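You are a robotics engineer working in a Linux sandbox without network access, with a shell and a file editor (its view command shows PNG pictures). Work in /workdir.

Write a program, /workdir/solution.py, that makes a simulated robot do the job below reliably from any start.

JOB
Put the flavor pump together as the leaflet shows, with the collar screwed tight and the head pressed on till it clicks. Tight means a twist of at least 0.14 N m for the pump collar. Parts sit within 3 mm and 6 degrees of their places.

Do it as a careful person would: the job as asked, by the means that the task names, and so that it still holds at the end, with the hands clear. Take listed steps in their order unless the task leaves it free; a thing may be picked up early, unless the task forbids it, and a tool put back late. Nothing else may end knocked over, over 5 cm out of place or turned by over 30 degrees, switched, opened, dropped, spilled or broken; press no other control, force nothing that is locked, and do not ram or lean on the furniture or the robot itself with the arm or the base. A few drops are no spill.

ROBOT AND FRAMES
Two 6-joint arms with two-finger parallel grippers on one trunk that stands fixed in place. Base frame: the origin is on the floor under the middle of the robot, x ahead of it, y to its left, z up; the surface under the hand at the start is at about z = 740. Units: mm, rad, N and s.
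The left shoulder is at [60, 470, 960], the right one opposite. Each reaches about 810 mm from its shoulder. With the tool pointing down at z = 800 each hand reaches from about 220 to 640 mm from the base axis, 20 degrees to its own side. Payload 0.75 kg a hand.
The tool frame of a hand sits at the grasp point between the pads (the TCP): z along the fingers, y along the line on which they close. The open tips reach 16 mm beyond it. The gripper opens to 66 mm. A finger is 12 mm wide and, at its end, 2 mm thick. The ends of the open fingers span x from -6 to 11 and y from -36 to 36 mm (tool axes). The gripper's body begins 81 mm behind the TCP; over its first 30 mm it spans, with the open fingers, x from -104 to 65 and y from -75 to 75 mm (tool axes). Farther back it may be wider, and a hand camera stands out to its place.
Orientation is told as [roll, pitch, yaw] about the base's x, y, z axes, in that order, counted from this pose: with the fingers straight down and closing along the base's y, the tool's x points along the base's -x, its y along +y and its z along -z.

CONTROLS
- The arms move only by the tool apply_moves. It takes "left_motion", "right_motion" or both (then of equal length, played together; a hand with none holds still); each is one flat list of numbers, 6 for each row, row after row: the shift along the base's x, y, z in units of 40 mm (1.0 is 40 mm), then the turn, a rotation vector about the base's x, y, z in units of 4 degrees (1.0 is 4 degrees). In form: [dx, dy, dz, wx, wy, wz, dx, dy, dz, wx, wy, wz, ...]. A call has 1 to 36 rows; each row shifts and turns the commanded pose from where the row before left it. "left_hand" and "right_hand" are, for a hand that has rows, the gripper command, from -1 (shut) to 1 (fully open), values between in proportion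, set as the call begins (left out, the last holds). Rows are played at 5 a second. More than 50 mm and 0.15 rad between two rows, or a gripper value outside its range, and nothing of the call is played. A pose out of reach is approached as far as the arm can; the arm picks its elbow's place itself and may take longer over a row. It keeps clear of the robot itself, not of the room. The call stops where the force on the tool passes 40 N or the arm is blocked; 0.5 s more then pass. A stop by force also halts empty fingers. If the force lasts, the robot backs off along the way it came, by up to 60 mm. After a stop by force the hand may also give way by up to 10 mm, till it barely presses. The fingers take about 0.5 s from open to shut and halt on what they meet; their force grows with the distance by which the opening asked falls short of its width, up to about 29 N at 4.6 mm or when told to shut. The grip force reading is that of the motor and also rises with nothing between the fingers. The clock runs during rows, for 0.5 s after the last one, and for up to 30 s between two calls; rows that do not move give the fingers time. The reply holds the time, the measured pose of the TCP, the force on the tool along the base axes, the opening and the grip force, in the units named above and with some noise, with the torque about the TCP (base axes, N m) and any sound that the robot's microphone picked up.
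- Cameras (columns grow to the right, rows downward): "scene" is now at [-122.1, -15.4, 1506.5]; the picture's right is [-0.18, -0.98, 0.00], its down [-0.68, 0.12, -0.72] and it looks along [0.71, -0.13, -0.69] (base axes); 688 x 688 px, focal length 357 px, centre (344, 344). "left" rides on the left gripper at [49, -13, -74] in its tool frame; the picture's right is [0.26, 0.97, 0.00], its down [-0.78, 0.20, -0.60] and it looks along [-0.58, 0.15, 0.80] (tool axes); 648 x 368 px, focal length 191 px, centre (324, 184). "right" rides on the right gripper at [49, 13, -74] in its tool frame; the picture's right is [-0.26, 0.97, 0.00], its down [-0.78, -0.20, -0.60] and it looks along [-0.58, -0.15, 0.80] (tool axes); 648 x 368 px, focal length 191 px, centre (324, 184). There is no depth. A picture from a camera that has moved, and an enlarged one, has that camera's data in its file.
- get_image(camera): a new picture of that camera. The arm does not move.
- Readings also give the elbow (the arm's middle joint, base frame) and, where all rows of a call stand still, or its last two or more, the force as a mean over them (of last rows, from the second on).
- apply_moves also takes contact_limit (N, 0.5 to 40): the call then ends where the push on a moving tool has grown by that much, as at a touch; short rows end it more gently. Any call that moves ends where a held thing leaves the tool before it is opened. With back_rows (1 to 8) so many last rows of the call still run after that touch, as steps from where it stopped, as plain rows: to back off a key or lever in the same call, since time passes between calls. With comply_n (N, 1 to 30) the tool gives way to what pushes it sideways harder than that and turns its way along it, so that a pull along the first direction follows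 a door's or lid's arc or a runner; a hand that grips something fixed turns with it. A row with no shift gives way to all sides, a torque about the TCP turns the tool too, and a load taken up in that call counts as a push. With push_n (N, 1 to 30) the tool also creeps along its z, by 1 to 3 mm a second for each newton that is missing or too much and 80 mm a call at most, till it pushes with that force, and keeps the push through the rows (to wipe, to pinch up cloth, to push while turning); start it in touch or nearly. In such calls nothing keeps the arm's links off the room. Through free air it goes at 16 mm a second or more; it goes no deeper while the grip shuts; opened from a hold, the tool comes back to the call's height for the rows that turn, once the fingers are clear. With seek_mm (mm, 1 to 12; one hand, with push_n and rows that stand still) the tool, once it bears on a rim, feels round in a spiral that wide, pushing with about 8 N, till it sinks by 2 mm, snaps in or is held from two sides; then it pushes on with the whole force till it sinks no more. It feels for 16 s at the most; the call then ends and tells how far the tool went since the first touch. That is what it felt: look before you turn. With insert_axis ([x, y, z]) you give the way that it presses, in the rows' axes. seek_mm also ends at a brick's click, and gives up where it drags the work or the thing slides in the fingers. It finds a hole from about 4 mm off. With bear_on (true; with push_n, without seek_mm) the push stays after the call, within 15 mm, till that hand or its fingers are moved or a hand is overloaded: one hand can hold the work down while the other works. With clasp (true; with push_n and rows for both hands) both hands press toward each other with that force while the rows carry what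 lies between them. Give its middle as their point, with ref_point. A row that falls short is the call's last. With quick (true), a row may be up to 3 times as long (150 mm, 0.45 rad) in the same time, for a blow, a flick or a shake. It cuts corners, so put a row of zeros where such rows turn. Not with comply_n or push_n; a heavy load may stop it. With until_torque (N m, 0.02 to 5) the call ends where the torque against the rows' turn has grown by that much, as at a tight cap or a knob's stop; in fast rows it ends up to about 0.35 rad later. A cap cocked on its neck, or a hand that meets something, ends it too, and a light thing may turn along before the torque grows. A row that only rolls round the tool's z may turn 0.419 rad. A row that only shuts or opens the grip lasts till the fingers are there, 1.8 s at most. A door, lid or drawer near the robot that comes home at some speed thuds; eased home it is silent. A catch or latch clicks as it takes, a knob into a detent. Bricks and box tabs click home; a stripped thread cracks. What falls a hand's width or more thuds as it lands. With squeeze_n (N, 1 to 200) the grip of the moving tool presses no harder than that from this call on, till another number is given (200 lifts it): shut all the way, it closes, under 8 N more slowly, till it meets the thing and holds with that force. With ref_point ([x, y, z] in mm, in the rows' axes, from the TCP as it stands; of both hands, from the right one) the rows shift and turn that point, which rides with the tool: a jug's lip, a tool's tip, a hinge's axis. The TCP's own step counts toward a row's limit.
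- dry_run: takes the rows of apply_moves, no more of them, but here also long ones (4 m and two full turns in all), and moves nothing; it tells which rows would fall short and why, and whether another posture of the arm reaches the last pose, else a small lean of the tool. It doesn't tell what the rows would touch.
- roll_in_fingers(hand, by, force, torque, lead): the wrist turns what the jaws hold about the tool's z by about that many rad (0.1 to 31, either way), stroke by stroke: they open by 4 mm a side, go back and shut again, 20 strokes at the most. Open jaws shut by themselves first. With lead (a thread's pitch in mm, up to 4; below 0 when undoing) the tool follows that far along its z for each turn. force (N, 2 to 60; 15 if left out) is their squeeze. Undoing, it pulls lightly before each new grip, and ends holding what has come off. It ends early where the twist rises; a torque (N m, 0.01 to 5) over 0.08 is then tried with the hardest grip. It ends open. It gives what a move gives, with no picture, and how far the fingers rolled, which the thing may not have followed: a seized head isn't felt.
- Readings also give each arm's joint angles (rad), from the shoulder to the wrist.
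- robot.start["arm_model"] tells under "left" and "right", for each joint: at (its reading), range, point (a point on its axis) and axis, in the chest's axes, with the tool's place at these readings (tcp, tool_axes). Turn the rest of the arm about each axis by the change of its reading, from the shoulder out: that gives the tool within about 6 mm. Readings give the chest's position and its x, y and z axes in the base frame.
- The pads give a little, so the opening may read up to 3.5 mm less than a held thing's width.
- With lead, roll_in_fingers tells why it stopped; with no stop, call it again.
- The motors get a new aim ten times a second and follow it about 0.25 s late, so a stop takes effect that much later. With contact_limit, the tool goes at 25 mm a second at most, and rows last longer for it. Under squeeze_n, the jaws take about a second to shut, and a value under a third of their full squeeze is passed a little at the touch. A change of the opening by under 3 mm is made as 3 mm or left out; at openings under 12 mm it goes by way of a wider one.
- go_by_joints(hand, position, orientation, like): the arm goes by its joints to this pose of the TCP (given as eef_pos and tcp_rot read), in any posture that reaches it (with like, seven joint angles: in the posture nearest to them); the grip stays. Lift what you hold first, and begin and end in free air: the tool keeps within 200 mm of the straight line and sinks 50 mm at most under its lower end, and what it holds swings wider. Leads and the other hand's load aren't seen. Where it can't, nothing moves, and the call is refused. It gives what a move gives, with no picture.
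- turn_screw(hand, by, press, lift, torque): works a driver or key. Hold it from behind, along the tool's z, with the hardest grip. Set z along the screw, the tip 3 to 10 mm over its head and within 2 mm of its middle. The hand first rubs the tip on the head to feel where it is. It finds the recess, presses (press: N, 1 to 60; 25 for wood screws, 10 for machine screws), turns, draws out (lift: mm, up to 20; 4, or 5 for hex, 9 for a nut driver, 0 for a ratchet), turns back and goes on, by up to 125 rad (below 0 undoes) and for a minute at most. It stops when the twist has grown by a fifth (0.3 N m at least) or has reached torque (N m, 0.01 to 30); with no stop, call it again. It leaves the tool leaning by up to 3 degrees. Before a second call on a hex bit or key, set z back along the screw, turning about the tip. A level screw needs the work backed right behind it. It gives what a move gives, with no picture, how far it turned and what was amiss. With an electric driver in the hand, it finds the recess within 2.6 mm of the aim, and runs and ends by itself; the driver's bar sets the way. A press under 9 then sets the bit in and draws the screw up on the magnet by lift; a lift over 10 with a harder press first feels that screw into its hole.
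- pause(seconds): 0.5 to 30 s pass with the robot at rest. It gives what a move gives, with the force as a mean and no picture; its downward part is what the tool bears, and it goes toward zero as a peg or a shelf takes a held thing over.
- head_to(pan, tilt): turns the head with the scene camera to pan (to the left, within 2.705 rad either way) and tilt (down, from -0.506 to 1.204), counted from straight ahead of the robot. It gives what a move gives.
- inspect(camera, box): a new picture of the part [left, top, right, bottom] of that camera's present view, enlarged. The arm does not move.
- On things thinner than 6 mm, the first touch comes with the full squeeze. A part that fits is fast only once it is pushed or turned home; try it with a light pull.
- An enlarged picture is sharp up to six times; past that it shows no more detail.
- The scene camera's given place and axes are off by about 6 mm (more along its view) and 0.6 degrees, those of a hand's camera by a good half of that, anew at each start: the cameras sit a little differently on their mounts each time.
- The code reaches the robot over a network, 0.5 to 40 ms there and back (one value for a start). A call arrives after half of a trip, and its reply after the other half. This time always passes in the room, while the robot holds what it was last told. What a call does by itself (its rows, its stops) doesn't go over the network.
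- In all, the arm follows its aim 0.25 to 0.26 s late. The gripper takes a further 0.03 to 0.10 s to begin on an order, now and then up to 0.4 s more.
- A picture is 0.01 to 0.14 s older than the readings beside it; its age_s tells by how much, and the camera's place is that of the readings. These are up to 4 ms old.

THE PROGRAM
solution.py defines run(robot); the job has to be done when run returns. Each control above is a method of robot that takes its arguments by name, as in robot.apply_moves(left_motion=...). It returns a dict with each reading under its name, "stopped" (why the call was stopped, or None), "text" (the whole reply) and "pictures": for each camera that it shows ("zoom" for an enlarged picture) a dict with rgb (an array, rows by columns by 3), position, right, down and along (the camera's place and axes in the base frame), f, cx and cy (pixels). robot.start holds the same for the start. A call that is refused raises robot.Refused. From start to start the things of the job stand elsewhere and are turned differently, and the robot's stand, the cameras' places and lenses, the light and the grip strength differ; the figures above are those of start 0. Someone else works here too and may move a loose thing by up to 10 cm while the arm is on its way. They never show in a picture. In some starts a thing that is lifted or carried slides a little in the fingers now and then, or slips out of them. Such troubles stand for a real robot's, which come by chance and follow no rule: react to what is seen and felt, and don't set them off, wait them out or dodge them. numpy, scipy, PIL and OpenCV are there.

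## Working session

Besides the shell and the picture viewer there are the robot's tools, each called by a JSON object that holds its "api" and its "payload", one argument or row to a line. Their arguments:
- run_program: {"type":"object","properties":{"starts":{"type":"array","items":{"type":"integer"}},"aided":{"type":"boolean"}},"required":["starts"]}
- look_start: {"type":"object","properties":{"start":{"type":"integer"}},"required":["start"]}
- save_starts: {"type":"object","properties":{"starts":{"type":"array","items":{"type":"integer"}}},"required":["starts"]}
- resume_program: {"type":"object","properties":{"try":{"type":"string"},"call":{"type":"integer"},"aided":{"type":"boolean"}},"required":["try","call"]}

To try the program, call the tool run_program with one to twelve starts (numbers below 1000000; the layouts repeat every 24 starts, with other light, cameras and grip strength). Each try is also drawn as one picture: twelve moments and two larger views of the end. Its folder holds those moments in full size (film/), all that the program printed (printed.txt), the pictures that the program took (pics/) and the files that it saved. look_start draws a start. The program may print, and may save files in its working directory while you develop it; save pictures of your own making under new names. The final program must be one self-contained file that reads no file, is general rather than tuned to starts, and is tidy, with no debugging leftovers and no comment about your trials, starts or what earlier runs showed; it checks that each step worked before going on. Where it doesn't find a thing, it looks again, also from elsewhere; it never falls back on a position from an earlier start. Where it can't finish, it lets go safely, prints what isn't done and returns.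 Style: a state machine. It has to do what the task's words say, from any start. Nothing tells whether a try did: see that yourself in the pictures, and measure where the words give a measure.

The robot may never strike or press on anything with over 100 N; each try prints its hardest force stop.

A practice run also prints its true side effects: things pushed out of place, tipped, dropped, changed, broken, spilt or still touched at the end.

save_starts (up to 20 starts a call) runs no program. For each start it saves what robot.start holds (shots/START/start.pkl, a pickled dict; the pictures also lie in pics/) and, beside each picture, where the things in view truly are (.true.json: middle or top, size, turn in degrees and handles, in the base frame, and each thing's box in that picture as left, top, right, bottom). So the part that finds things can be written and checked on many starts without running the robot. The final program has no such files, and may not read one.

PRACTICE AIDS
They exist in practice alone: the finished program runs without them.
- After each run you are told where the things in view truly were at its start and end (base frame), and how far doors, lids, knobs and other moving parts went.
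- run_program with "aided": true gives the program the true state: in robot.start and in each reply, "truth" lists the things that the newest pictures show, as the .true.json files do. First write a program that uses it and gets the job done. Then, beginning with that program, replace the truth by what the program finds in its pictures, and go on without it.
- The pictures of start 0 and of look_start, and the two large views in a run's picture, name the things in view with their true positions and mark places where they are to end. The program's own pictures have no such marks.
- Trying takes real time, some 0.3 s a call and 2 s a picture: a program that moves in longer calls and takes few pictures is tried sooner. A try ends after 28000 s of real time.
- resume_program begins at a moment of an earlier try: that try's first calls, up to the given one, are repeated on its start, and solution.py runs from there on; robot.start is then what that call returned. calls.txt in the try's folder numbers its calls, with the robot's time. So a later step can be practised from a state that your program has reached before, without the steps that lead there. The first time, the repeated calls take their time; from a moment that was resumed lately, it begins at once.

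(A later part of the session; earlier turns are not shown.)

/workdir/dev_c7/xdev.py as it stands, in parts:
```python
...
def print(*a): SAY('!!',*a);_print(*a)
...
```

```bash
cd /workdir/runs/037_start199; ls; ls pics | tail -24; tail -75 calls.txt | cut -c1-150 | head -60
```

```text
calls.txt
film
film.png
pics
printed.txt
solution.py
979_zoom.json
979_zoom.png
980_zoom.json
980_zoom.png
983_zoom.json
983_zoom.png
984_zoom.json
984_zoom.png
985_zoom.json
985_zoom.png
988_zoom.json
988_zoom.png
989_zoom.json
989_zoom.png
990_zoom.json
990_zoom.png
994_zoom.json
994_zoom.png
995_zoom.json
995_zoom.png
996_zoom.json
996_zoom.png
999_zoom.json
999_zoom.png
868 1263.9 s apply_moves
869 1264.9 s apply_moves
870 1264.9 s get_image
871 1267.1 s apply_moves
872 1268.0 s apply_moves
873 1269.0 s apply_moves
874 1270.4 s apply_moves
875 1271.3 s apply_moves
876 1272.2 s apply_moves
877 1273.2 s apply_moves
878 1274.1 s apply_moves
879 1275.8 s apply_moves
880 1277.7 s apply_moves
881 1281.0 s apply_moves
882 1281.7 s go_by_joints
883 1282.4 s go_by_joints
884 1283.1 s go_by_joints
885 1284.9 s apply_moves
886 1291.0 s apply_moves
887 1291.0 s inspect
888 1291.1 s inspect
889 1291.2 s inspect
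890 1298.0 s apply_moves
891 1298.9 s apply_moves
892 1300.8 s apply_moves
893 1300.8 s inspect
894 1308.6 s apply_moves
895 1309.5 s apply_moves
896 1309.5 s inspect
897 1316.9 s apply_moves
898 1317.9 s apply_moves
899 1317.9 s inspect
900 1355.6 s apply_moves
901 1359.1 s apply_moves
902 1360.0 s apply_moves
903 1360.0 s inspect
904 1366.6 s apply_moves
905 1367.5 s apply_moves
906 1367.5 s inspect
907 1373.9 s apply_moves
908 1374.8 s apply_moves
909 1374.9 s inspect
910 1405.6 s go_by_joints
911 1406.3 s go_by_joints
912 1411.9 s apply_moves
913 1411.9 s inspect
914 1412.0 s inspect
915 1412.0 s inspect
916 1442.8 s go_by_joints
917 1443.5 s go_by_joints
918 1443.5 s inspect
919 1443.6 s inspect
920 1443.7 s inspect
921 1474.4 s go_by_joints
922 1475.1 s go_by_joints
923 1475.1 s inspect
924 1475.2 s inspect
925 1475.3 s inspect
926 1506.0 s go_by_joints
927 1506.8 s go_by_joints
```

View /workdir/runs/037_start199/film.png

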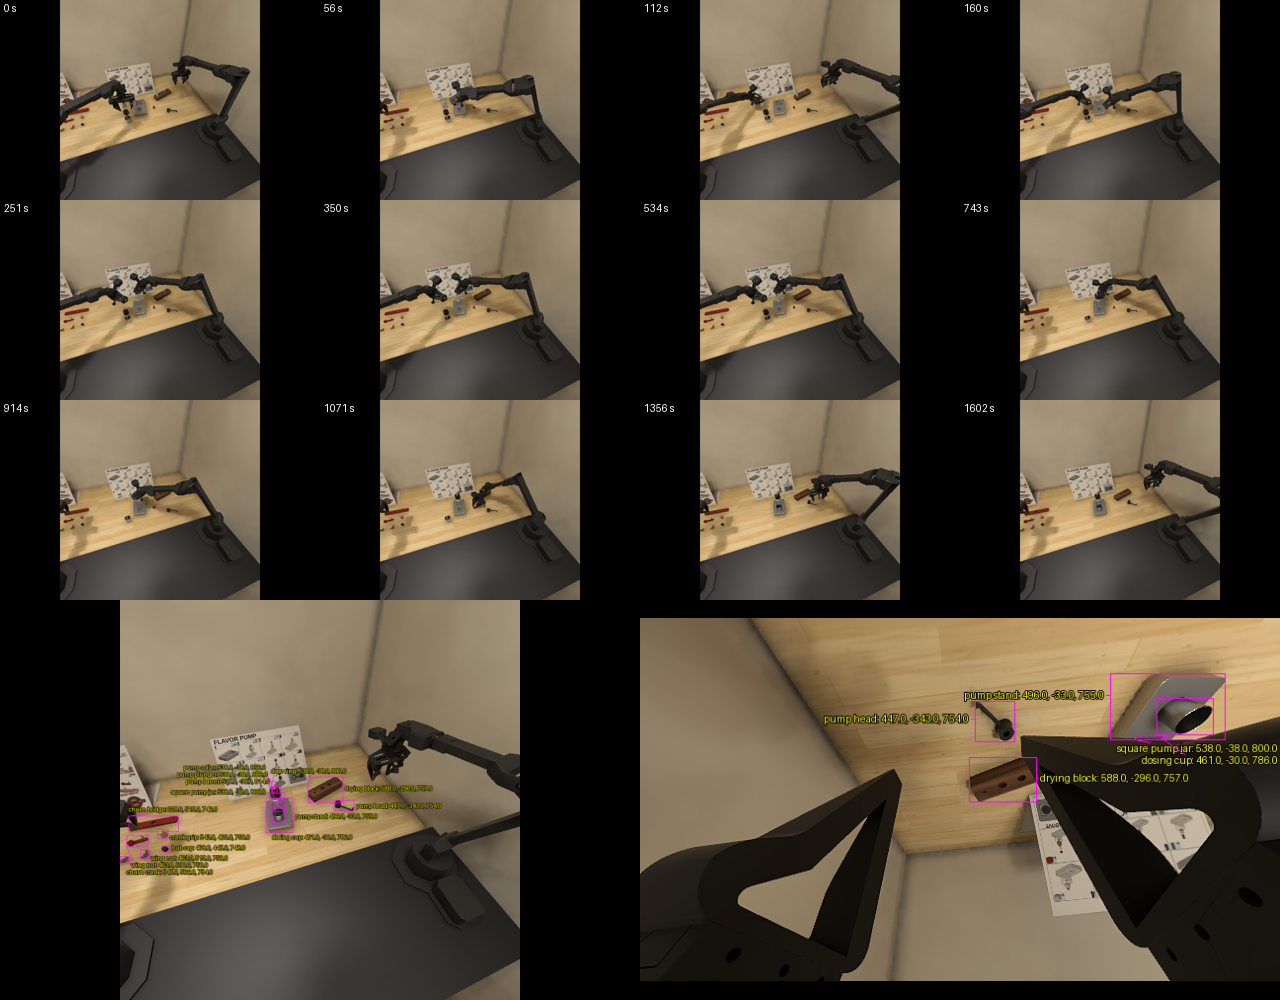

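```bash
cd /workdir/runs/037_start199; sed -n '850,868p' calls.txt | tr '\n' ';'; echo; ls pics | grep png | sort -n | tail -42 | tr '\n' ' '; cat /workdir/dev/mont.py; cat /workdir/dev/dbg.py
```

```text
850 1226.2 s apply_moves;851 1227.1 s apply_moves;852 1228.8 s apply_moves;853 1230.9 s apply_moves;854 1235.3 s apply_moves;855 1236.2 s apply_moves;856 1236.3 s inspect;857 1236.3 s inspect;858 1243.2 s apply_moves;859 1250.5 s apply_moves;860 1250.5 s inspect;861 1250.6 s inspect;862 1250.7 s inspect;863 1259.6 s apply_moves;864 1260.6 s apply_moves;865 1261.6 s apply_moves;866 1262.5 s apply_moves;867 1262.5 s inspect;868 1263.9 s apply_moves;
837_zoom.png 838_zoom.png 842_zoom.png 845_zoom.png 881_zoom.png 882_zoom.png 887_zoom.png 888_zoom.png 913_zoom.png 914_zoom.png 917_zoom.png 918_zoom.png 919_zoom.png 925_zoom.png 928_right.png 945_zoom.png 946_zoom.png 947_zoom.png 951_zoom.png 954_zoom.png 957_zoom.png 962_zoom.png 965_zoom.png 968_zoom.png 972_zoom.png 973_zoom.png 974_zoom.png 978_zoom.png 979_zoom.png 980_zoom.png 983_zoom.png 984_zoom.png 985_zoom.png 988_zoom.png 989_zoom.png 990_zoom.png 994_zoom.png 995_zoom.png 996_zoom.png 999_zoom.png 1000_zoom.png 1001_zoom.png import sys,glob,os
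from PIL import Image,ImageDraw
def mont(files,cols,w,out='/tmp/m.png',gamma=None):
    ims=[Image.open(f).convert('RGB') for f in files]
    ims=[im.resize((w,int(im.height*w/im.width)),Image.LANCZOS) for im in ims]
    if gamma: ims=[im.point(lambda v:255*(v/255)**gamma) for im in ims]
    rows=[ims[i:i+cols] for i in range(0,len(ims),cols)]
    H=sum(max(i.height for i in r) for r in rows)
    W=Image.new('RGB',(cols*w,H));y=0;k=0
    for r in rows:
        for j,im in enumerate(r):
            W.paste(im,(j*w,y));ImageDraw.Draw(W).text((j*w+3,y+3),os.path.basename(files[k]),fill=(255,255,0));k+=1
        y+=max(i.height for i in r)
    W.save(out)
if __name__=='__main__':
    g=float(os.environ['G']) if 'G' in os.environ else None
    mont(sys.argv[3:],int(sys.argv[1]),int(sys.argv[2]),os.environ.get('O','/tmp/m.png'),g)
import traceback
import sys,os,pickle,glob,json,time,re
exec(open('/workdir/dev/head.py').read())
from PIL import Image
np.set_printoptions(precision=2,suppress=True,linewidth=170)
for _m in('kin','vis','arm','shapes','eyes','scan','world','cell','job'): exec(compile(open(f'/workdir/dev/{_m}.py').read(),f'/workdir/dev/{_m}.py','exec'))
TRACE=[];RATINGS=[];STROKES=[]
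def SAY(*a): print(*[round(float(v),2) if isinstance(v,(float,np.floating)) else v for v in a])
def SHOW(*a): pass
ENTER=PEER=DEV=SHOW
NAMES={'stand':'pump stand','drying block':'drying block','jar':'square pump jar','barrel':'pump barrel','ball':'valve ball','spring':'return spring','plunger':'pump plunger','collar':'pump collar','dose ring':'dose ring','cup':'dosing cup','head':'pump head'}
def save(im,p='/tmp/m.png'): Image.fromarray(im).save(p)
def topic(e):
    p=Picture(dict(rgb=e['rgb'] if 'rgb' in e else cv2.imdecode(e['png'],1),f=e['f'],cx=e['centre'][0]+.5,cy=e['centre'][1]+.5,position=e['pose'][:3,3],right=e['pose'][:3,0],down=e['pose'][:3,1],along=e['pose'][:3,2]))
    p.blocked=np.unpackbits(e['blocked'])[:p.blocked.size].reshape(p.blocked.shape);return p
def draw(pic,items=(),scale=1,gamma=0.7,text=None,stretch=False,mask=True,flip=False):
    im=pic.rgb/255.
    if stretch:
        lo,hi=np.percentile(im,[stretch,99.7]);im=np.clip((im-lo)/(hi-lo),0,1)
    im=(255*im**gamma).astype(np.uint8)
    if mask: im[pic.blocked>0]=im[pic.blocked>0]*0.7+np.array([0,0,60])
    im=cv2.resize(im,None,fx=scale,fy=scale,interpolation=cv2.INTER_CUBIC)
    for it in items:
        shape,frame=it[:2];col=it[2] if len(it)>2 else (0,255,0)
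        _,px,_=pic.outline(shape,frame)
        for u in (px+0.5)*scale-0.5: cv2.circle(im,tuple(int(round(v*8)) for v in u),5,col,-1,cv2.LINE_AA,3)
    if flip: im=im[::-1,::-1].copy()
    if text: cv2.putText(im,text,(4,16),cv2.FONT_HERSHEY_SIMPLEX,0.5,(255,255,0),1,cv2.LINE_AA)
    return im
def grid(ims,cols,w=None,out='/tmp/m.png'):
    w=w or ims[0].shape[1]
    ims=[cv2.resize(i,(w,int(i.shape[0]*w/i.shape[1])),interpolation=cv2.INTER_AREA) for i in ims]
    rows=[ims[i:i+cols] for i in range(0,len(ims),cols)]
    W=np.zeros((sum(max(i.shape[0] for i in r) for r in rows),cols*w,3),np.uint8);y=0
    for r in rows:
        for j,i in enumerate(r): W[y:y+i.shape[0],j*w:(j+1)*w]=i
        y+=max(i.shape[0] for i in r)
    save(W,out)
def loadlog(run): return pickle.load(open(f'/workdir/runs/{run}/log.pkl','rb'))
from scipy.spatial import cKDTree
def fitshape(pics,build,par,widths=(10,6,4,2.5,1.5,1,1),cam=(.4,.4,.4,.002,.002,.002)):
    """par: name->(value,sigma); build(values)->(shape,world frame)"""
    names=list(par);x0=np.r_[[par[n][0] for n in names],np.zeros(6*len(pics))];sp=np.r_[[par[n][1] for n in names],np.tile(cam,len(pics))];N=len(names)
    def sight(z,k):
        x=x0+z*sp;s,F=build(dict(zip(names,x)));return s,inv(pics[k].pose@nudge(x[N+6*k:N+6*k+6]))@F
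    z=np.zeros(len(x0))
    for w in widths:
        blocks=[]
        for k,p in enumerate(pics):
            _,px,nr=p.outline(*sight(z,k));S=np.zeros((len(px),len(z)))
            for j in list(range(N))+list(range(N+6*k,N+6*k+6)):
                e=np.zeros(len(z));e[j]=1e-3;_,p2,_=p.outline(*sight(z+e,k));d,i=cKDTree(p2).query(px)
                S[:,j]=np.where(d<0.3,((p2[i]-px)*nr).sum(1)/1e-3,0)
            blocks.append((S,*p.steps_across(px,nr,int(3*w+2))))
        step=np.zeros(len(z))
        for _ in range(6):
            info,pull,sh=np.eye(len(z)),-z.copy(),[]
            for S,o,wt in blocks:
                near=wt*np.exp(-.5*((o-(S@step)[:,None])/w)**2);sh.append(near.max(1).mean())
                near=near/(near.sum(1,keepdims=True)+.15)/(4*w*w);info+=(S.T*near.sum(1))@S;pull+=S.T@(near*o).sum(1)
            step=np.linalg.solve(info,pull)
        z=z+step
    x=x0+z*sp;sd=np.sqrt(np.diag(np.linalg.inv(info)))*sp
    print(' '.join(f'{n}={v:.2f}({s:.2f})' for n,v,s in zip(names,x,sd)),np.array(sh))
    return [sight(z,k) for k in range(len(pics))]
def crop(im,pic,s,F,scale,m=25):
    _,px,_=pic.outline(s,F);a=np.maximum((px.min(0)-m)*scale,0).astype(int);b=((px.max(0)+m)*scale).astype(int)
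    c=im[a[1]:b[1],a[0]:b[0]][::-1,::-1];h,w=c.shape[:2];n=max(h,w);o=np.zeros((n,n,3),np.uint8);o[:h,:w]=c;return o

def on_table(x,y,yaw): return pose([x,y,TABLE],about(2,yaw))
```

```bash
cd /workdir/dev; cat vis.py
```

```text
import cv2


def unit(vectors):
    return vectors / np.maximum(np.linalg.norm(vectors, axis=-1, keepdims=True), 1e-9)


def nudge(x):
    """Small rigid motion: three shifts and a rotation vector."""
    return pose(x[:3], turn(x[3:6]))


class Loft:
    """Body swept along z. Its section is a core rectangle grown by the profile's radius."""

    def __init__(self, profile, rims=(), core=(0, 0), at=(0, 0, 0), axes=None, sides=True):
        self.profile = np.array(profile, float)
        self.rims = [self.profile[i] for i in rims]
        self.core = np.array(core, float)
        self.frame = pose(at, axes)
        self.sides = sides

    def holds(self, points, margin):
        p = apply(inv(self.frame), points)
        radius, z = self.profile.T
        out = np.maximum(np.abs(p[..., :2]) - self.core, 0)
        return ((p[..., 2] > z[0] + margin) & (p[..., 2] < z[-1] - margin)
                & (np.hypot(out[..., 0], out[..., 1]) < np.interp(p[..., 2], z, radius) - margin))

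    def distance(self, points):
        p = apply(inv(self.frame), points)
        radius, z = self.profile.T
        out = np.maximum(np.abs(p[..., :2]) - self.core, 0)
        beside = np.hypot(out[..., 0], out[..., 1]) - np.interp(p[..., 2], z, radius)
        beyond = np.maximum(z[0] - p[..., 2], p[..., 2] - z[-1])
        return np.hypot(np.maximum(beside, 0), np.maximum(beyond, 0)) + np.minimum(np.maximum(beside, beyond), 0)

    def skin(self, step):
        radius, z = self.profile.T
        levels = np.linspace(z[0], z[-1], int((z[-1] - z[0]) / step) + 2)
        return apply(self.frame, np.vstack([self.rim(np.interp(h, z, radius), h, step)[0] for h in levels]))

    def rim(self, radius, z, step):
        count = 4 * int(np.ceil(max(np.pi * radius / 2 / step, 2)))
        a = (np.arange(count) + 0.5) * 2 * np.pi / count
        out = np.column_stack([np.cos(a), np.sin(a)])
        points, normals = [out * radius + np.sign(out) * self.core], [out]
        for k in (0, 1):
            count = int(2 * self.core[1 - k] / step)
            run = ((np.arange(count) + 0.5) / max(count, 1) * 2 - 1) * self.core[1 - k]
            for s in (-1, 1):
                out = np.tile(np.eye(2)[k] * s, (count, 1))
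                points.append(out * (self.core[k] + radius) + np.outer(run, np.eye(2)[1 - k]))
                normals.append(out)
        points, normals = np.vstack(points), np.vstack(normals)
        return (np.column_stack([points, np.full(len(points), z)]),
                np.column_stack([-normals[:, 1], normals[:, 0], np.zeros(len(points))]))

    def flanks(self, eye, step):
        for (r0, z0), (r1, z1) in zip(self.profile[:-1], self.profile[1:]):
            count = int(np.hypot(r1 - r0, z1 - z0) / step + 0.5)
            if z1 - z0 < 0.2 or not count:
                continue
            t = (np.arange(count) + 0.5) / count
            for corner in {(sx * self.core[0], sy * self.core[1]) for sx in (-1, 1) for sy in (-1, 1)}:
                d = eye[:2] - corner
                cosine = (r0 + (r1 - r0) / (z1 - z0) * (eye[2] - z0)) / max(np.hypot(*d), 1e-6)
                for s in (-1, 1) if abs(cosine) < 1 else ():
                    a = np.arctan2(d[1], d[0]) + s * np.arccos(cosine)
                    out = np.array([np.cos(a), np.sin(a)])
                    if (out * corner >= 0).all():
                        way = np.append(out * (r1 - r0), z1 - z0)
                        yield (np.append(corner + out * r0, z0) + np.outer(t, way),
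                               np.tile(way / np.linalg.norm(way), (count, 1)))

    def edges(self, eye, step):
        found = [self.rim(r, z, step) for r, z in self.rims]
        if self.sides:
            found += self.flanks(apply(inv(self.frame), eye), step)
        return [(apply(self.frame, p), t @ self.frame[:3, :3].T) for p, t in found]


class Sphere(Loft):
    def __init__(self, radius):
        a = np.linspace(0, np.pi, 9)
        super().__init__(np.column_stack([np.sin(a), 1 - np.cos(a)]) * radius)
        self.radius = radius

    def edges(self, eye, step):
        way = eye - UP * self.radius
        axes = np.linalg.svd(way[None])[2][[1, 2, 0]].T
        points, tangents = self.rim(self.radius * (1 + 0.5 * self.radius ** 2 / (way @ way)), 0, step)
        return [(points @ axes.T + UP * self.radius, tangents @ axes.T)]


class Shape:
    """Solids less hollows. A clear shape hides nothing else, and its linings show through it."""

    def __init__(self, solids, hollows=(), clear=False, linings=()):
        self.solids, self.hollows, self.clear, self.linings = solids, hollows, clear, linings
        self.skin = np.vstack([solid.skin(8) for solid in solids])
        self.middle = (self.skin.min(0) + self.skin.max(0)) / 2
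        self.radius = np.linalg.norm(self.skin - self.middle, axis=1).max()
        spots = np.random.default_rng(0).uniform(self.skin.min(0), self.skin.max(0), (2000, 3))
        self.inside = spots[self.distance(spots) < -2][:20]

    def distance(self, points):
        return np.min([solid.distance(points) for solid in self.solids], axis=0)

    def holds(self, points, margin=0.0):
        inside = np.any([s.holds(points, margin) for s in self.solids], axis=0)
        for hollow in self.hollows:
            inside &= ~hollow.holds(points, -margin - 0.01)
        return inside

    def hides(self, points, eye, margin=0.25):
        ways = eye - points
        lengths = np.linalg.norm(ways, axis=1)[:, None]
        steps = np.minimum(np.cumsum(np.linspace(0.7, 6.0, 70)), lengths) / lengths
        return self.holds(points[:, None] + steps[..., None] * ways[:, None], margin).any(1)

    def edges(self, eye, step):
        found = [e for loft in [*self.solids, *self.hollows] for e in loft.edges(eye, step)]
        points, tangents = np.vstack([p for p, _ in found]), np.vstack([t for _, t in found])
        seen = ~self.hides(points, eye)
        found = [(points[seen], tangents[seen]), *(e for loft in self.linings for e in loft.edges(eye, step))]
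        return np.vstack([p for p, _ in found]), np.vstack([t for _, t in found])


class Picture:
    def __init__(self, data):
        self.rgb = data["rgb"]
        self.f, self.centre = data["f"], np.array([data["cx"], data["cy"]]) - 0.5
        u, _, vt = np.linalg.svd(np.array([data["right"], data["down"], data["along"]]).T)
        self.pose = pose(data["position"], u @ vt)
        self.size = np.array(self.rgb.shape[1::-1])
        self.blocked = np.zeros(self.rgb.shape[:2], np.uint8)
        r, g, b = np.moveaxis(np.log(self.rgb.astype(np.float32) + 25), 2, 0)
        self.tone = cv2.GaussianBlur(np.dstack([(r + g + b) / 3, r - g, g - b]), (0, 0), 0.8)
        self.maps = {}

    def pixels(self, points):
        """Pixels of points given in the camera's frame."""
        return self.centre + self.f * points[..., :2] / np.maximum(points[..., 2:], 1.0)

    def hull(self, points):
        return cv2.convexHull(np.clip(self.pixels(points), -3e4, 3e4).astype(np.int32))

    def sample(self, pixels):
        pixels = pixels.astype(np.float32)
        return cv2.remap(self.tone, pixels[..., 0], pixels[..., 1], cv2.INTER_LINEAR, borderMode=cv2.BORDER_REPLICATE)

    def contour(self, shape, frame, spacing=6.0):
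        """Edge points of a shape at frame in the camera, with their pixels and normals."""
        eye = inv(frame)[:3, 3]
        points, tangents = shape.edges(eye, spacing * max(np.linalg.norm(eye), 60) / self.f)
        seen = apply(frame, points)
        pixels = self.pixels(seen)
        run = self.pixels(apply(frame, points + 0.05 * tangents)) - pixels
        keep = (seen[:, 2] > 15) & (np.linalg.norm(run, axis=1) * seen[:, 2] > 0.01 * self.f)
        return points[keep], pixels[keep], unit(run[keep]) @ [[0, 1], [-1, 0]]

    def outline(self, shape, frame, screens=()):
        """The part of the contour that is in the picture and that neither mask nor screens hide."""
        points, pixels, normals = self.contour(shape, frame)
        seen = apply(frame, points)
        keep = (pixels > 3).all(1) & (pixels < self.size - 4).all(1)
        index = np.round(pixels[keep]).astype(int)
        keep[keep] = self.blocked[index[:, 1], index[:, 0]] == 0
        for screen, place in screens:
            middle, ways = apply(place, screen.middle), unit(seen)
            near = keep & (np.linalg.norm(middle - ways * (ways @ middle)[:, None], axis=1) < screen.radius)
            if near.any():
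                keep[near] = ~screen.hides(apply(inv(place), seen[near]), inv(place)[:3, 3])
        return points[keep], pixels[keep], normals[keep]

    def steps_across(self, pixels, normals, reach):
        """Edges on each point's normal: their offsets and their weights from 0 to 1."""
        offsets = np.arange(-reach - 2, reach + 3, dtype=float)
        line = pixels[:, None] + offsets[:, None] * normals[:, None]
        along = normals @ [[0, 1], [-1, 0]]
        strips = [self.sample(line + k * along[:, None]) for k in (-2.5, -1.2, 0, 1.2, 2.5)]
        profile = np.mean(strips, axis=0)
        across = np.linalg.norm(profile[:, 2:] - profile[:, :-2], axis=2) / 2
        askew = np.linalg.norm(strips[4] - strips[0], axis=2)[:, 2:-2] / 5
        low, mid, high = across[:, :-2], across[:, 1:-1], across[:, 2:]
        peak = (mid > low) & (mid >= high)
        shift = np.where(peak, 0.5 * (low - high) / np.minimum(low - 2 * mid + high, -1e-9), 0)
        return offsets[2:-2] + shift, peak * mid ** 2 / (mid ** 2 + 0.012 ** 2 + 8 * askew ** 2)

    def edge_maps(self, blur):
        """How much each pixel looks like an edge, from 0 to 255, for twelve directions of the normal."""
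        if blur in self.maps:
            return self.maps[blur]
        tone = cv2.GaussianBlur(self.tone, (0, 0), 0.6 * blur)
        gx, gy = (cv2.Sobel(tone, cv2.CV_32F, *d) / 8 for d in ((1, 0), (0, 1)))
        xx, xy, yy = (gx * gx).sum(2), (gx * gy).sum(2), (gy * gy).sum(2)
        maps = self.maps[blur] = []
        for a in np.arange(12) * np.pi / 12:
            c, s = np.float32(np.cos(a)), np.float32(np.sin(a))
            across = c * c * xx + 2 * c * s * xy + s * s * yy
            m = across / (across + 10 * (xx + yy - across) + (0.008 / blur) ** 2)
            maps.append(cv2.convertScaleAbs(cv2.GaussianBlur(m, (0, 0), 0.7 * blur), alpha=255))
        return maps


def directions(normals):
    return np.round(np.arctan2(normals[:, 1], normals[:, 0]) * 12 / np.pi).astype(int) % 12


def sweep(picture, outlines, reach, blur=1.5):
    """Slides outlines over a picture: (score, index of the outline, shift) of each, best first."""
    maps = [np.pad(m, reach + 1, constant_values=25) for m in picture.edge_maps(blur)]
    found, n = [], 2 * reach + 1
    for index, (pixels, normals) in enumerate(outlines):
        if len(pixels) < 8:
            continue
        total = np.zeros((n, n), np.float32)
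        for (u, v), k in zip(np.round(pixels).astype(int) + 1, directions(normals)):
            total += maps[k][v:v + n, u:u + n]
        v, u = np.unravel_index(total.argmax(), total.shape)
        found.append((total[v, u] / (255 * len(pixels)), index, np.array([u - reach, v - reach], float)))
    return sorted(found, key=lambda f: -f[0])


def linearise(sightings, spread, z):
    """For each sighting: its picture, outline and how the outline's pixels move with z."""
    moved = [sightings((z + 1e-3 * e) * spread) for e in np.eye(len(z))]
    for k, (picture, shape, frame, *screens) in enumerate(sightings(z * spread)):
        points, pixels, normals = picture.outline(shape, frame, *screens)
        slopes = np.stack([picture.pixels(apply(m[k][2], points)) - pixels for m in moved], axis=2) / 1e-3
        scale = picture.f / max(apply(frame, points)[:, 2].mean(), 20) if len(points) else 1.0
        yield picture, pixels, normals, slopes, scale


def catch(sightings, spread, start):
    """A better start for fit: each outline is slid over its picture as far as the prior allows."""
    seen = []
    for picture, pixels, normals, slopes, scale in linearise(sightings, spread, start / spread):
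        if len(pixels) >= 12:
            slope = slopes.mean(0)
            reach = int(np.clip(2.5 * np.linalg.norm(slope, axis=1).max(), 3, 110))
            _, _, shift = sweep(picture, [(pixels, normals)], reach, float(np.clip(np.round(0.4 * scale), 1, 4)))[0]
            seen.append((slope / (0.5 * scale + 1), shift / (0.5 * scale + 1)))
    z, weights = np.zeros(len(spread)), np.ones(len(seen))
    for _ in range(5 if seen else 0):
        info = np.eye(len(z)) + sum(w * s.T @ s for w, (s, _) in zip(weights, seen))
        z = np.linalg.solve(info, sum(w * s.T @ d for w, (s, d) in zip(weights, seen)))
        weights = [1 / (1 + np.sum((s @ z - d) ** 2) / 2) for s, d in seen]
    return start + z * spread


def fit(sightings, spread, start=None, widths=(5, 3, 2, 1.2, 0.8)):
    """Moves outlines onto the pictures' edges.

    sightings(x) lists (picture, shape, frame in the camera, screens if any) for parameters x, whose
    prior is a zero-mean Gaussian of the given spread. Returns x, its information matrix and, for each
    sighting, the share of its outline that found an edge (NaN where too little of it is in view).
    """
    spread = np.asarray(spread, float)
    z = np.zeros(len(spread)) if start is None else start / spread
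    for width in widths:
        blocks = [(np.einsum("ik,ikj->ij", normals, slopes), *picture.steps_across(pixels, normals, int(3 * width + 2)))
                  if len(pixels) >= 8 else None
                  for picture, pixels, normals, slopes, _ in linearise(sightings, spread, z)]
        step = np.zeros(len(z))
        for _ in range(6):
            info, pull, shares = np.eye(len(z)), -z.copy(), []
            for block in blocks:
                if block is None:
                    shares.append(np.nan)
                    continue
                slopes, offsets, weights = block
                near = weights * np.exp(-0.5 * ((offsets - (slopes @ step)[:, None]) / width) ** 2)
                shares.append(near.max(1).mean())
                near = near / (near.sum(1, keepdims=True) + 0.15) / (4 * width ** 2)
                info += (slopes.T * near.sum(1)) @ slopes
                pull += slopes.T @ (near * offsets).sum(1)
            step = np.linalg.solve(info, pull)
        z = z + step
    return z * spread, info / np.outer(spread, spread), np.array(shares)


class Fingers:
    """The straight edges by which the fingers show in their own hand's camera."""

    LINES = [((3.6, 0.1, 16.3), (-1.0, -0.1, 15.9), 4),
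             ((-2.7, 0.1, 14.0), (-22.5, 5.65, -40.3), 24),
             ((7.05, 1.94, 17.3), (13.8, 15.0, -14.4), 20)]
    HULLS = [[(5, 0, 17), (-2.5, 0, 16.5), (5, 2, 17), (-26, 6, -47), (-22, 24, -47), (17, 6, -37), (17, 23, -37)],
             [(x, y, z) for x, z in ((16, -36), (22, -41), (26, -50), (22, -58), (17, -70), (-29, -57), (-26, -47))
              for y in (6.5, 28.5)]]

    def __init__(self, gap):
        self.gap = gap

    def spread(self, points):
        points = np.asarray(points, float) + [0, self.gap / 2, 0]
        return points, points * [1, -1, 1]

    def edges(self, eye, step):
        runs = [p for a, b, count in self.LINES for p in self.spread(np.linspace(a, b, count))]
        return np.vstack(runs), np.vstack([np.gradient(p, axis=0) / np.linalg.norm(p[1] - p[0]) for p in runs])

    def block(self, picture, frame, margin=1.2):
        border = int(2 * margin * picture.f / np.linalg.norm(frame[:3, 3]) + 1)
        for hull in (picture.hull(apply(frame, points)) for corners in self.HULLS for points in self.spread(corners)):
            cv2.fillConvexPoly(picture.blocked, hull, 1)
            cv2.polylines(picture.blocked, [hull], True, 1, border)
```

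```bash
cd /workdir/runs/037_start199/pics; G=0.6 python3 /workdir/dev/mont.py 3 420 925_zoom.png 928_right.png 951_zoom.png 962_zoom.png 965_zoom.png 968_zoom.png
```

```text
(no output)
```

View /tmp/m.png

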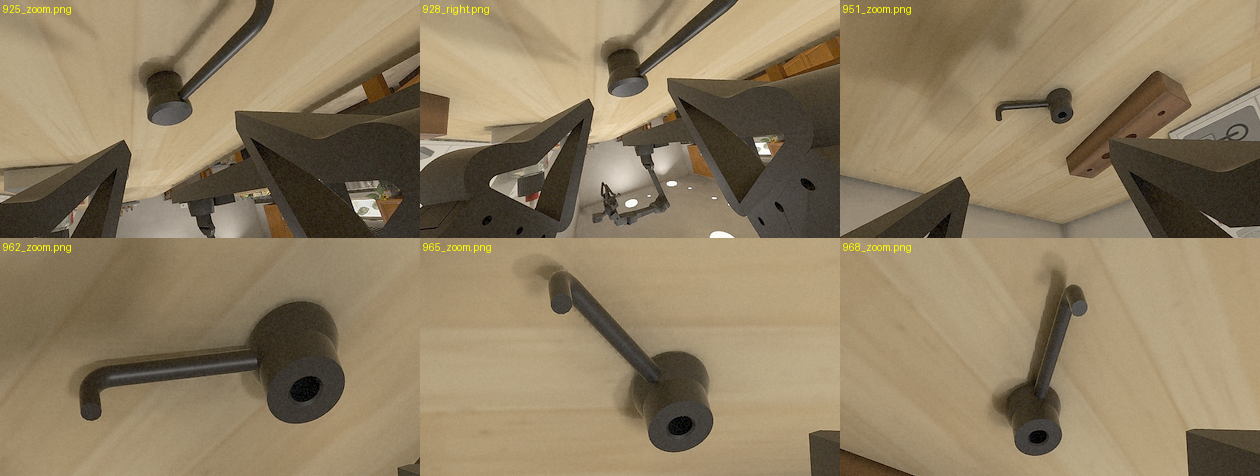

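```bash
cd /workdir; cp solution.py final_037.py
cat > solution.py <<'E'
def run(robot):
    print(robot.start["text"][:900])
E
```

```text
(no output)
```

{"api": "resume_program", "payload": {
  "try": "037_start199",
  "call": 880
}}

```text
start 199: the program ran to its end; ended at 1278 s after 0 calls; force stops 0; side effects: pu head is still touched; picture: runs/038_start199/film.png
truly, at the start (base frame, mm): pump stand middle [496.0, -33.0, 755.0], turned -96.0 degrees; square pump jar middle [563.0, 93.0, 792.0], turned -94.0 degrees; pump barrel middle [566.0, -229.0, 801.0], turned -71.0 degrees; valve ball middle [611.0, -362.0, 776.0], turned -71.0 degrees; return spring middle [582.0, -276.0, 781.0], turned -71.0 degrees; pump plunger middle [597.0, -319.0, 800.0], turned -71.0 degrees; dose ring middle [458.0, -163.0, 747.0], turned -130.0 degrees; dosing cup middle [386.0, 80.0, 766.0], turned -83.0 degrees; pump collar middle [474.0, 91.0, 757.0], turned -90.0 degrees; pump head middle [365.0, -308.0, 754.0], turned -22.0 degrees; drying block middle [589.0, -295.0, 757.0], turned -71.0 degrees; flavor pump leaflet middle [766.0, -22.0, 873.0], turned -89.0 degrees
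truly, at the end (base frame, mm): pump stand middle [496.0, -33.0, 755.0], turned -96.0 degrees; square pump jar middle [538.0, -38.0, 800.0], turned -97.0 degrees; pump barrel middle [538.0, -38.0, 814.0], turned -78.0 degrees; return spring middle [538.0, -37.0, 830.0], turned -18.0 degrees; pump plunger middle [538.0, -38.0, 886.0], turned -75.0 degrees; dose ring middle [538.0, -38.0, 880.0], turned 163.0 degrees; dosing cup middle [461.0, -30.0, 786.0], turned -129.0 degrees; pump collar middle [538.0, -38.0, 856.0], turned -46.0 degrees; pump head middle [366.0, -307.0, 793.0], turned -23.0 degrees; drying block middle [588.0, -296.0, 757.0], turned -70.0 degrees; hub cap middle [468.0, 445.0, 748.0], turned -90.0 degrees; wing nut middle [463.0, 515.0, 750.0], turned -20.0 degrees; crank grip middle [543.0, 460.0, 760.0], turned -90.0 degrees; wing nut middle [463.0, 590.0, 750.0], turned -70.0 degrees; churn crank middle [545.0, 562.0, 754.0], turned -85.0 degrees; churn bridge middle [628.0, 515.0, 746.0], turned -93.0 degrees
clock: 1277.7
left_eef_pos: [370.3, 398.9, 1024.1]
left_tcp_rot: [-0.002, -0.243, -0.124]
left_wrist_force: [0.2, 1.2, -0.2]
left_torque: [-0.03, 0.03, 0.02]
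left_finger_gap: 60.8
left_grasp_force: 0.1
left_joint angles: [0.241, -0.279, 0.0, 2.007, -0.028, 1.175, 0.124]
left_elbow: [35.0, 476.0, 1264.9]
right_eef_pos: [377.8, -277.1, 812.1]
right_tcp_rot: [0.084, -0.796, 1.993]
right_wrist_force: [3.4, 0.5, -2.4]
right_torque: [0.0, -0.05, -0.05]
right_finger_gap: 32.2
right_grasp_force: 33.0
right_joint angles: [0.176, 0.553, 0.0, 1.906, 0.812, 1.18, -2.368]
right_elbow: [265.2, -433.0, 1183.9]
right joints allow a turn about the tool's z of: [5.411, -0.698]
chest position: [0.1, 0.0, 960.1]
chest axes: [[1.0, 0.0, 0.0], [0.0, 1.0, 0.0], [0.0, 0.0, 1.0]]
head pan, tilt: [-0.319, 0.826]
```

```bash
cd /workdir; cp final_037.py solution.py; cat dev/kin.py; grep -n -E "drop|made out|truth head|!!" runs/036_start178/say.txt | tail -14 | cut -c1-170;  grep -n -E "drop|made out|truth head|!!|PICK head" runs/036_start180/say.txt | tail -20 | cut -c1-170; grep -h "PICK head" runs/036_start178/say.txt
```

```text
import numpy as np
from scipy.spatial.transform import Rotation

UP = np.array([0.0, 0.0, 1.0])
TOOL_DOWN = np.diag([-1.0, 1.0, -1.0])


def turn(vector):
    return Rotation.from_rotvec(vector).as_matrix()


def turn_of(matrix):
    return Rotation.from_matrix(matrix).as_rotvec()


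def about(axis, angle):
    c, s = np.cos(angle), np.sin(angle)
    i, j = (axis + 1) % 3, (axis + 2) % 3
    m = np.eye(3)
    m[i, i], m[i, j], m[j, i], m[j, j] = c, -s, s, c
    return m


def pose(point, axes=None):
    m = np.eye(4)
    m[:3, 3] = point
    if axes is not None:
        m[:3, :3] = axes
    return m


def inv(m):
    return pose(-m[:3, :3].T @ m[:3, 3], m[:3, :3].T)


def shifted(m, shift):
    return pose(m[:3, 3] + shift, m[:3, :3])


def between(a, b):
    """Shift and rotation vector, in base axes, that take pose a to pose b."""
    return np.append(b[:3, 3] - a[:3, 3], turn_of(b[:3, :3] @ a[:3, :3].T))


def alike(a, b, shift, angle):
    return (np.abs(between(a, b)) < np.repeat([shift, angle], 3)).all()


def spun(angle):
    return pose(np.zeros(3), about(2, angle))


def yaw_of(m):
    return np.arctan2(m[1, 0] - m[0, 1], m[0, 0] + m[1, 1])


def upright(m):
    return pose(m[:3, 3], about(2, yaw_of(m)))


def apply(m, points):
    return np.asarray(points) @ m[:3, :3].T + m[:3, 3]


def wrap(angle, period=2 * np.pi):
    return (angle + period / 2) % period - period / 2


def tool_axes(yaw, tilt):
    """Fingers leaning from straight down by tilt towards the heading yaw, closing level."""
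    return about(2, yaw) @ about(1, -tilt) @ TOOL_DOWN


class Kinematics:
    """Waist, shoulder, elbow and a ball wrist; joint angles as read, without the unused third."""

    def __init__(self, model, chest):
        points, at = np.array(model["point"]), model["at"]
        self.shoulder = points[1] + chest
        self.upper = np.linalg.norm(points[3] - points[1])
        self.fore = np.linalg.norm(points[5] - points[3])
        self.hand = np.linalg.norm(model["tcp"] - points[5])
        self.crook = np.arccos((points[3] - points[1])[2] / self.upper) - at[1]
        self.side = np.sign(model["axis"][0][2])
        self.limits = np.delete(np.array(model["range"]), 2, axis=0)

    def chain(self, q):
        """Tool pose, and a point on and the direction of each joint's axis."""
        s = self.side
        waist = about(2, s * q[0])
        elbow = self.shoulder + waist @ about(1, q[1] + self.crook) @ UP * self.upper
        fore = waist @ about(1, q[1] + q[2])
        wrist = elbow + fore[:, 2] * self.fore
        rolled = fore @ about(2, s * q[3])
        axes = rolled @ about(1, q[4]) @ about(2, s * q[5])
        points = np.array([self.shoulder, self.shoulder, elbow, wrist, wrist, wrist])
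        lines = np.array([s * UP, waist[:, 1], waist[:, 1], s * fore[:, 2], rolled[:, 1], s * axes[:, 2]])
        return pose(wrist + axes[:, 2] * self.hand, axes), points, lines

    def forward(self, q):
        return self.chain(q)[0]

    def inverse(self, tool):
        """Joint angles for a tool pose, with the elbow up and the wrist bent forward, or None."""
        s = self.side
        d = tool[:3, 3] - tool[:3, 2] * self.hand - self.shoulder
        span = np.linalg.norm(d)
        bend = (span ** 2 - self.upper ** 2 - self.fore ** 2) / (2 * self.upper * self.fore)
        if abs(bend) >= 1:
            return None
        bend = np.arccos(bend)
        heading = np.arctan2(d[1], d[0])
        lean = np.arccos(d[2] / span) - np.arctan2(self.fore * np.sin(bend), self.upper + self.fore * np.cos(bend))
        m = (about(2, heading) @ about(1, lean + bend)).T @ tool[:3, :3]
        pitch = np.arccos(np.clip(m[2, 2], -1, 1))
        a, b = np.arctan2(m[1, 2], m[0, 2]), np.arctan2(m[2, 1], -m[2, 0])
        return np.array([s * heading, lean - self.crook, bend + self.crook, s * a, pitch, s * b])
156:!! Setback: dropped dose ring
159:  made out 73 dose ring [ 530. -257.  760.] [ 538.49 -256.1   751.76] [(174, 90, -73, 1), (160, 89, 106, 0)]
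161:  made out 74 dose ring [ 538.49 -256.1   751.76] [ 538.45 -255.87  752.  ] [(190, 90, -74, 1), (179, 89, 106, 89)]
197:  drop head 0.4 [ 420.15 -160.54  859.85] 101.16
199:!! Setback: dropped head
202:  made out 93 head [ 392. -209.  760.] [ 377.59 -227.53  753.49] [(142, 82, -46, 7)]
203:   truth head [382.0, -230.0, 751.0] [726.0, 776.0] -2.0 82 @ 1140
204:  made out 94 head [ 377.59 -227.53  753.49] [ 378.08 -227.45  754.05] [(301, 82, -46, 7)]
205:   truth head [382.0, -230.0, 751.0] [726.0, 776.0] -2.0 82 @ 1150
207:!! Setback: no hand can take the head to its place
211:!! Setback: no hand can take the head to its place
215:!! Setback: no hand can take the head to its place
219:!! Setback: no hand can take the head to its place
221:!! Not done: head pressed on
186:  made out 86 cup [332.  80. 760.] [324.04  77.12 760.94] [(213, 85, 157, 89)]
188:  made out 87 cup [324.04  77.12 760.94] [324.29  77.26 761.9 ] [(337, 85, 157, 89)]
198:  made out 91 cup [335. 243. 760.] [331.31 238.99 761.  ] [(172, 85, -89, 89)]
200:  made out 92 cup [331.31 238.99 761.  ] [330.85 238.85 761.2 ] [(291, 86, -89, 89)]
216:PICK head call 1267 t 2083 cpu 243 MB 315
222:  drop head 0.58 [ 459.78 -179.1   904.7 ] 139.58
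223:!! Setback: dropped head
226:  made out 103 head [ 353. -257.  760.] [ 337.91 -280.9   751.81] [(143, 82, -33, 7)]
227:   truth head [341.0, -279.0, 751.0] [726.0, 776.0] 12.0 82 @ 1309
228:  made out 104 head [ 337.91 -280.9   751.81] [ 337.87 -280.85  752.48] [(304, 82, -33, 7)]
229:   truth head [341.0, -279.0, 751.0] [726.0, 776.0] 12.0 82 @ 1319
230:PICK head call 1319 t 2215 cpu 310 MB 329
231:!! Setback: no hand can take the head to its place
234:PICK head call 1325 t 2253 cpu 382 MB 329
235:!! Setback: no hand can take the head to its place
238:PICK head call 1330 t 2285 cpu 454 MB 329
239:!! Setback: no hand can take the head to its place
242:PICK head call 1335 t 2316 cpu 530 MB 329
243:!! Setback: no hand can take the head to its place
245:!! Not done: head pressed on
PICK head call 1101 t 1722 cpu 150 MB 289
PICK head call 1150 t 1849 cpu 231 MB 304
PICK head call 1156 t 1886 cpu 314 MB 304
PICK head call 1161 t 1918 cpu 393 MB 304
PICK head call 1166 t 1949 cpu 466 MB 304
```

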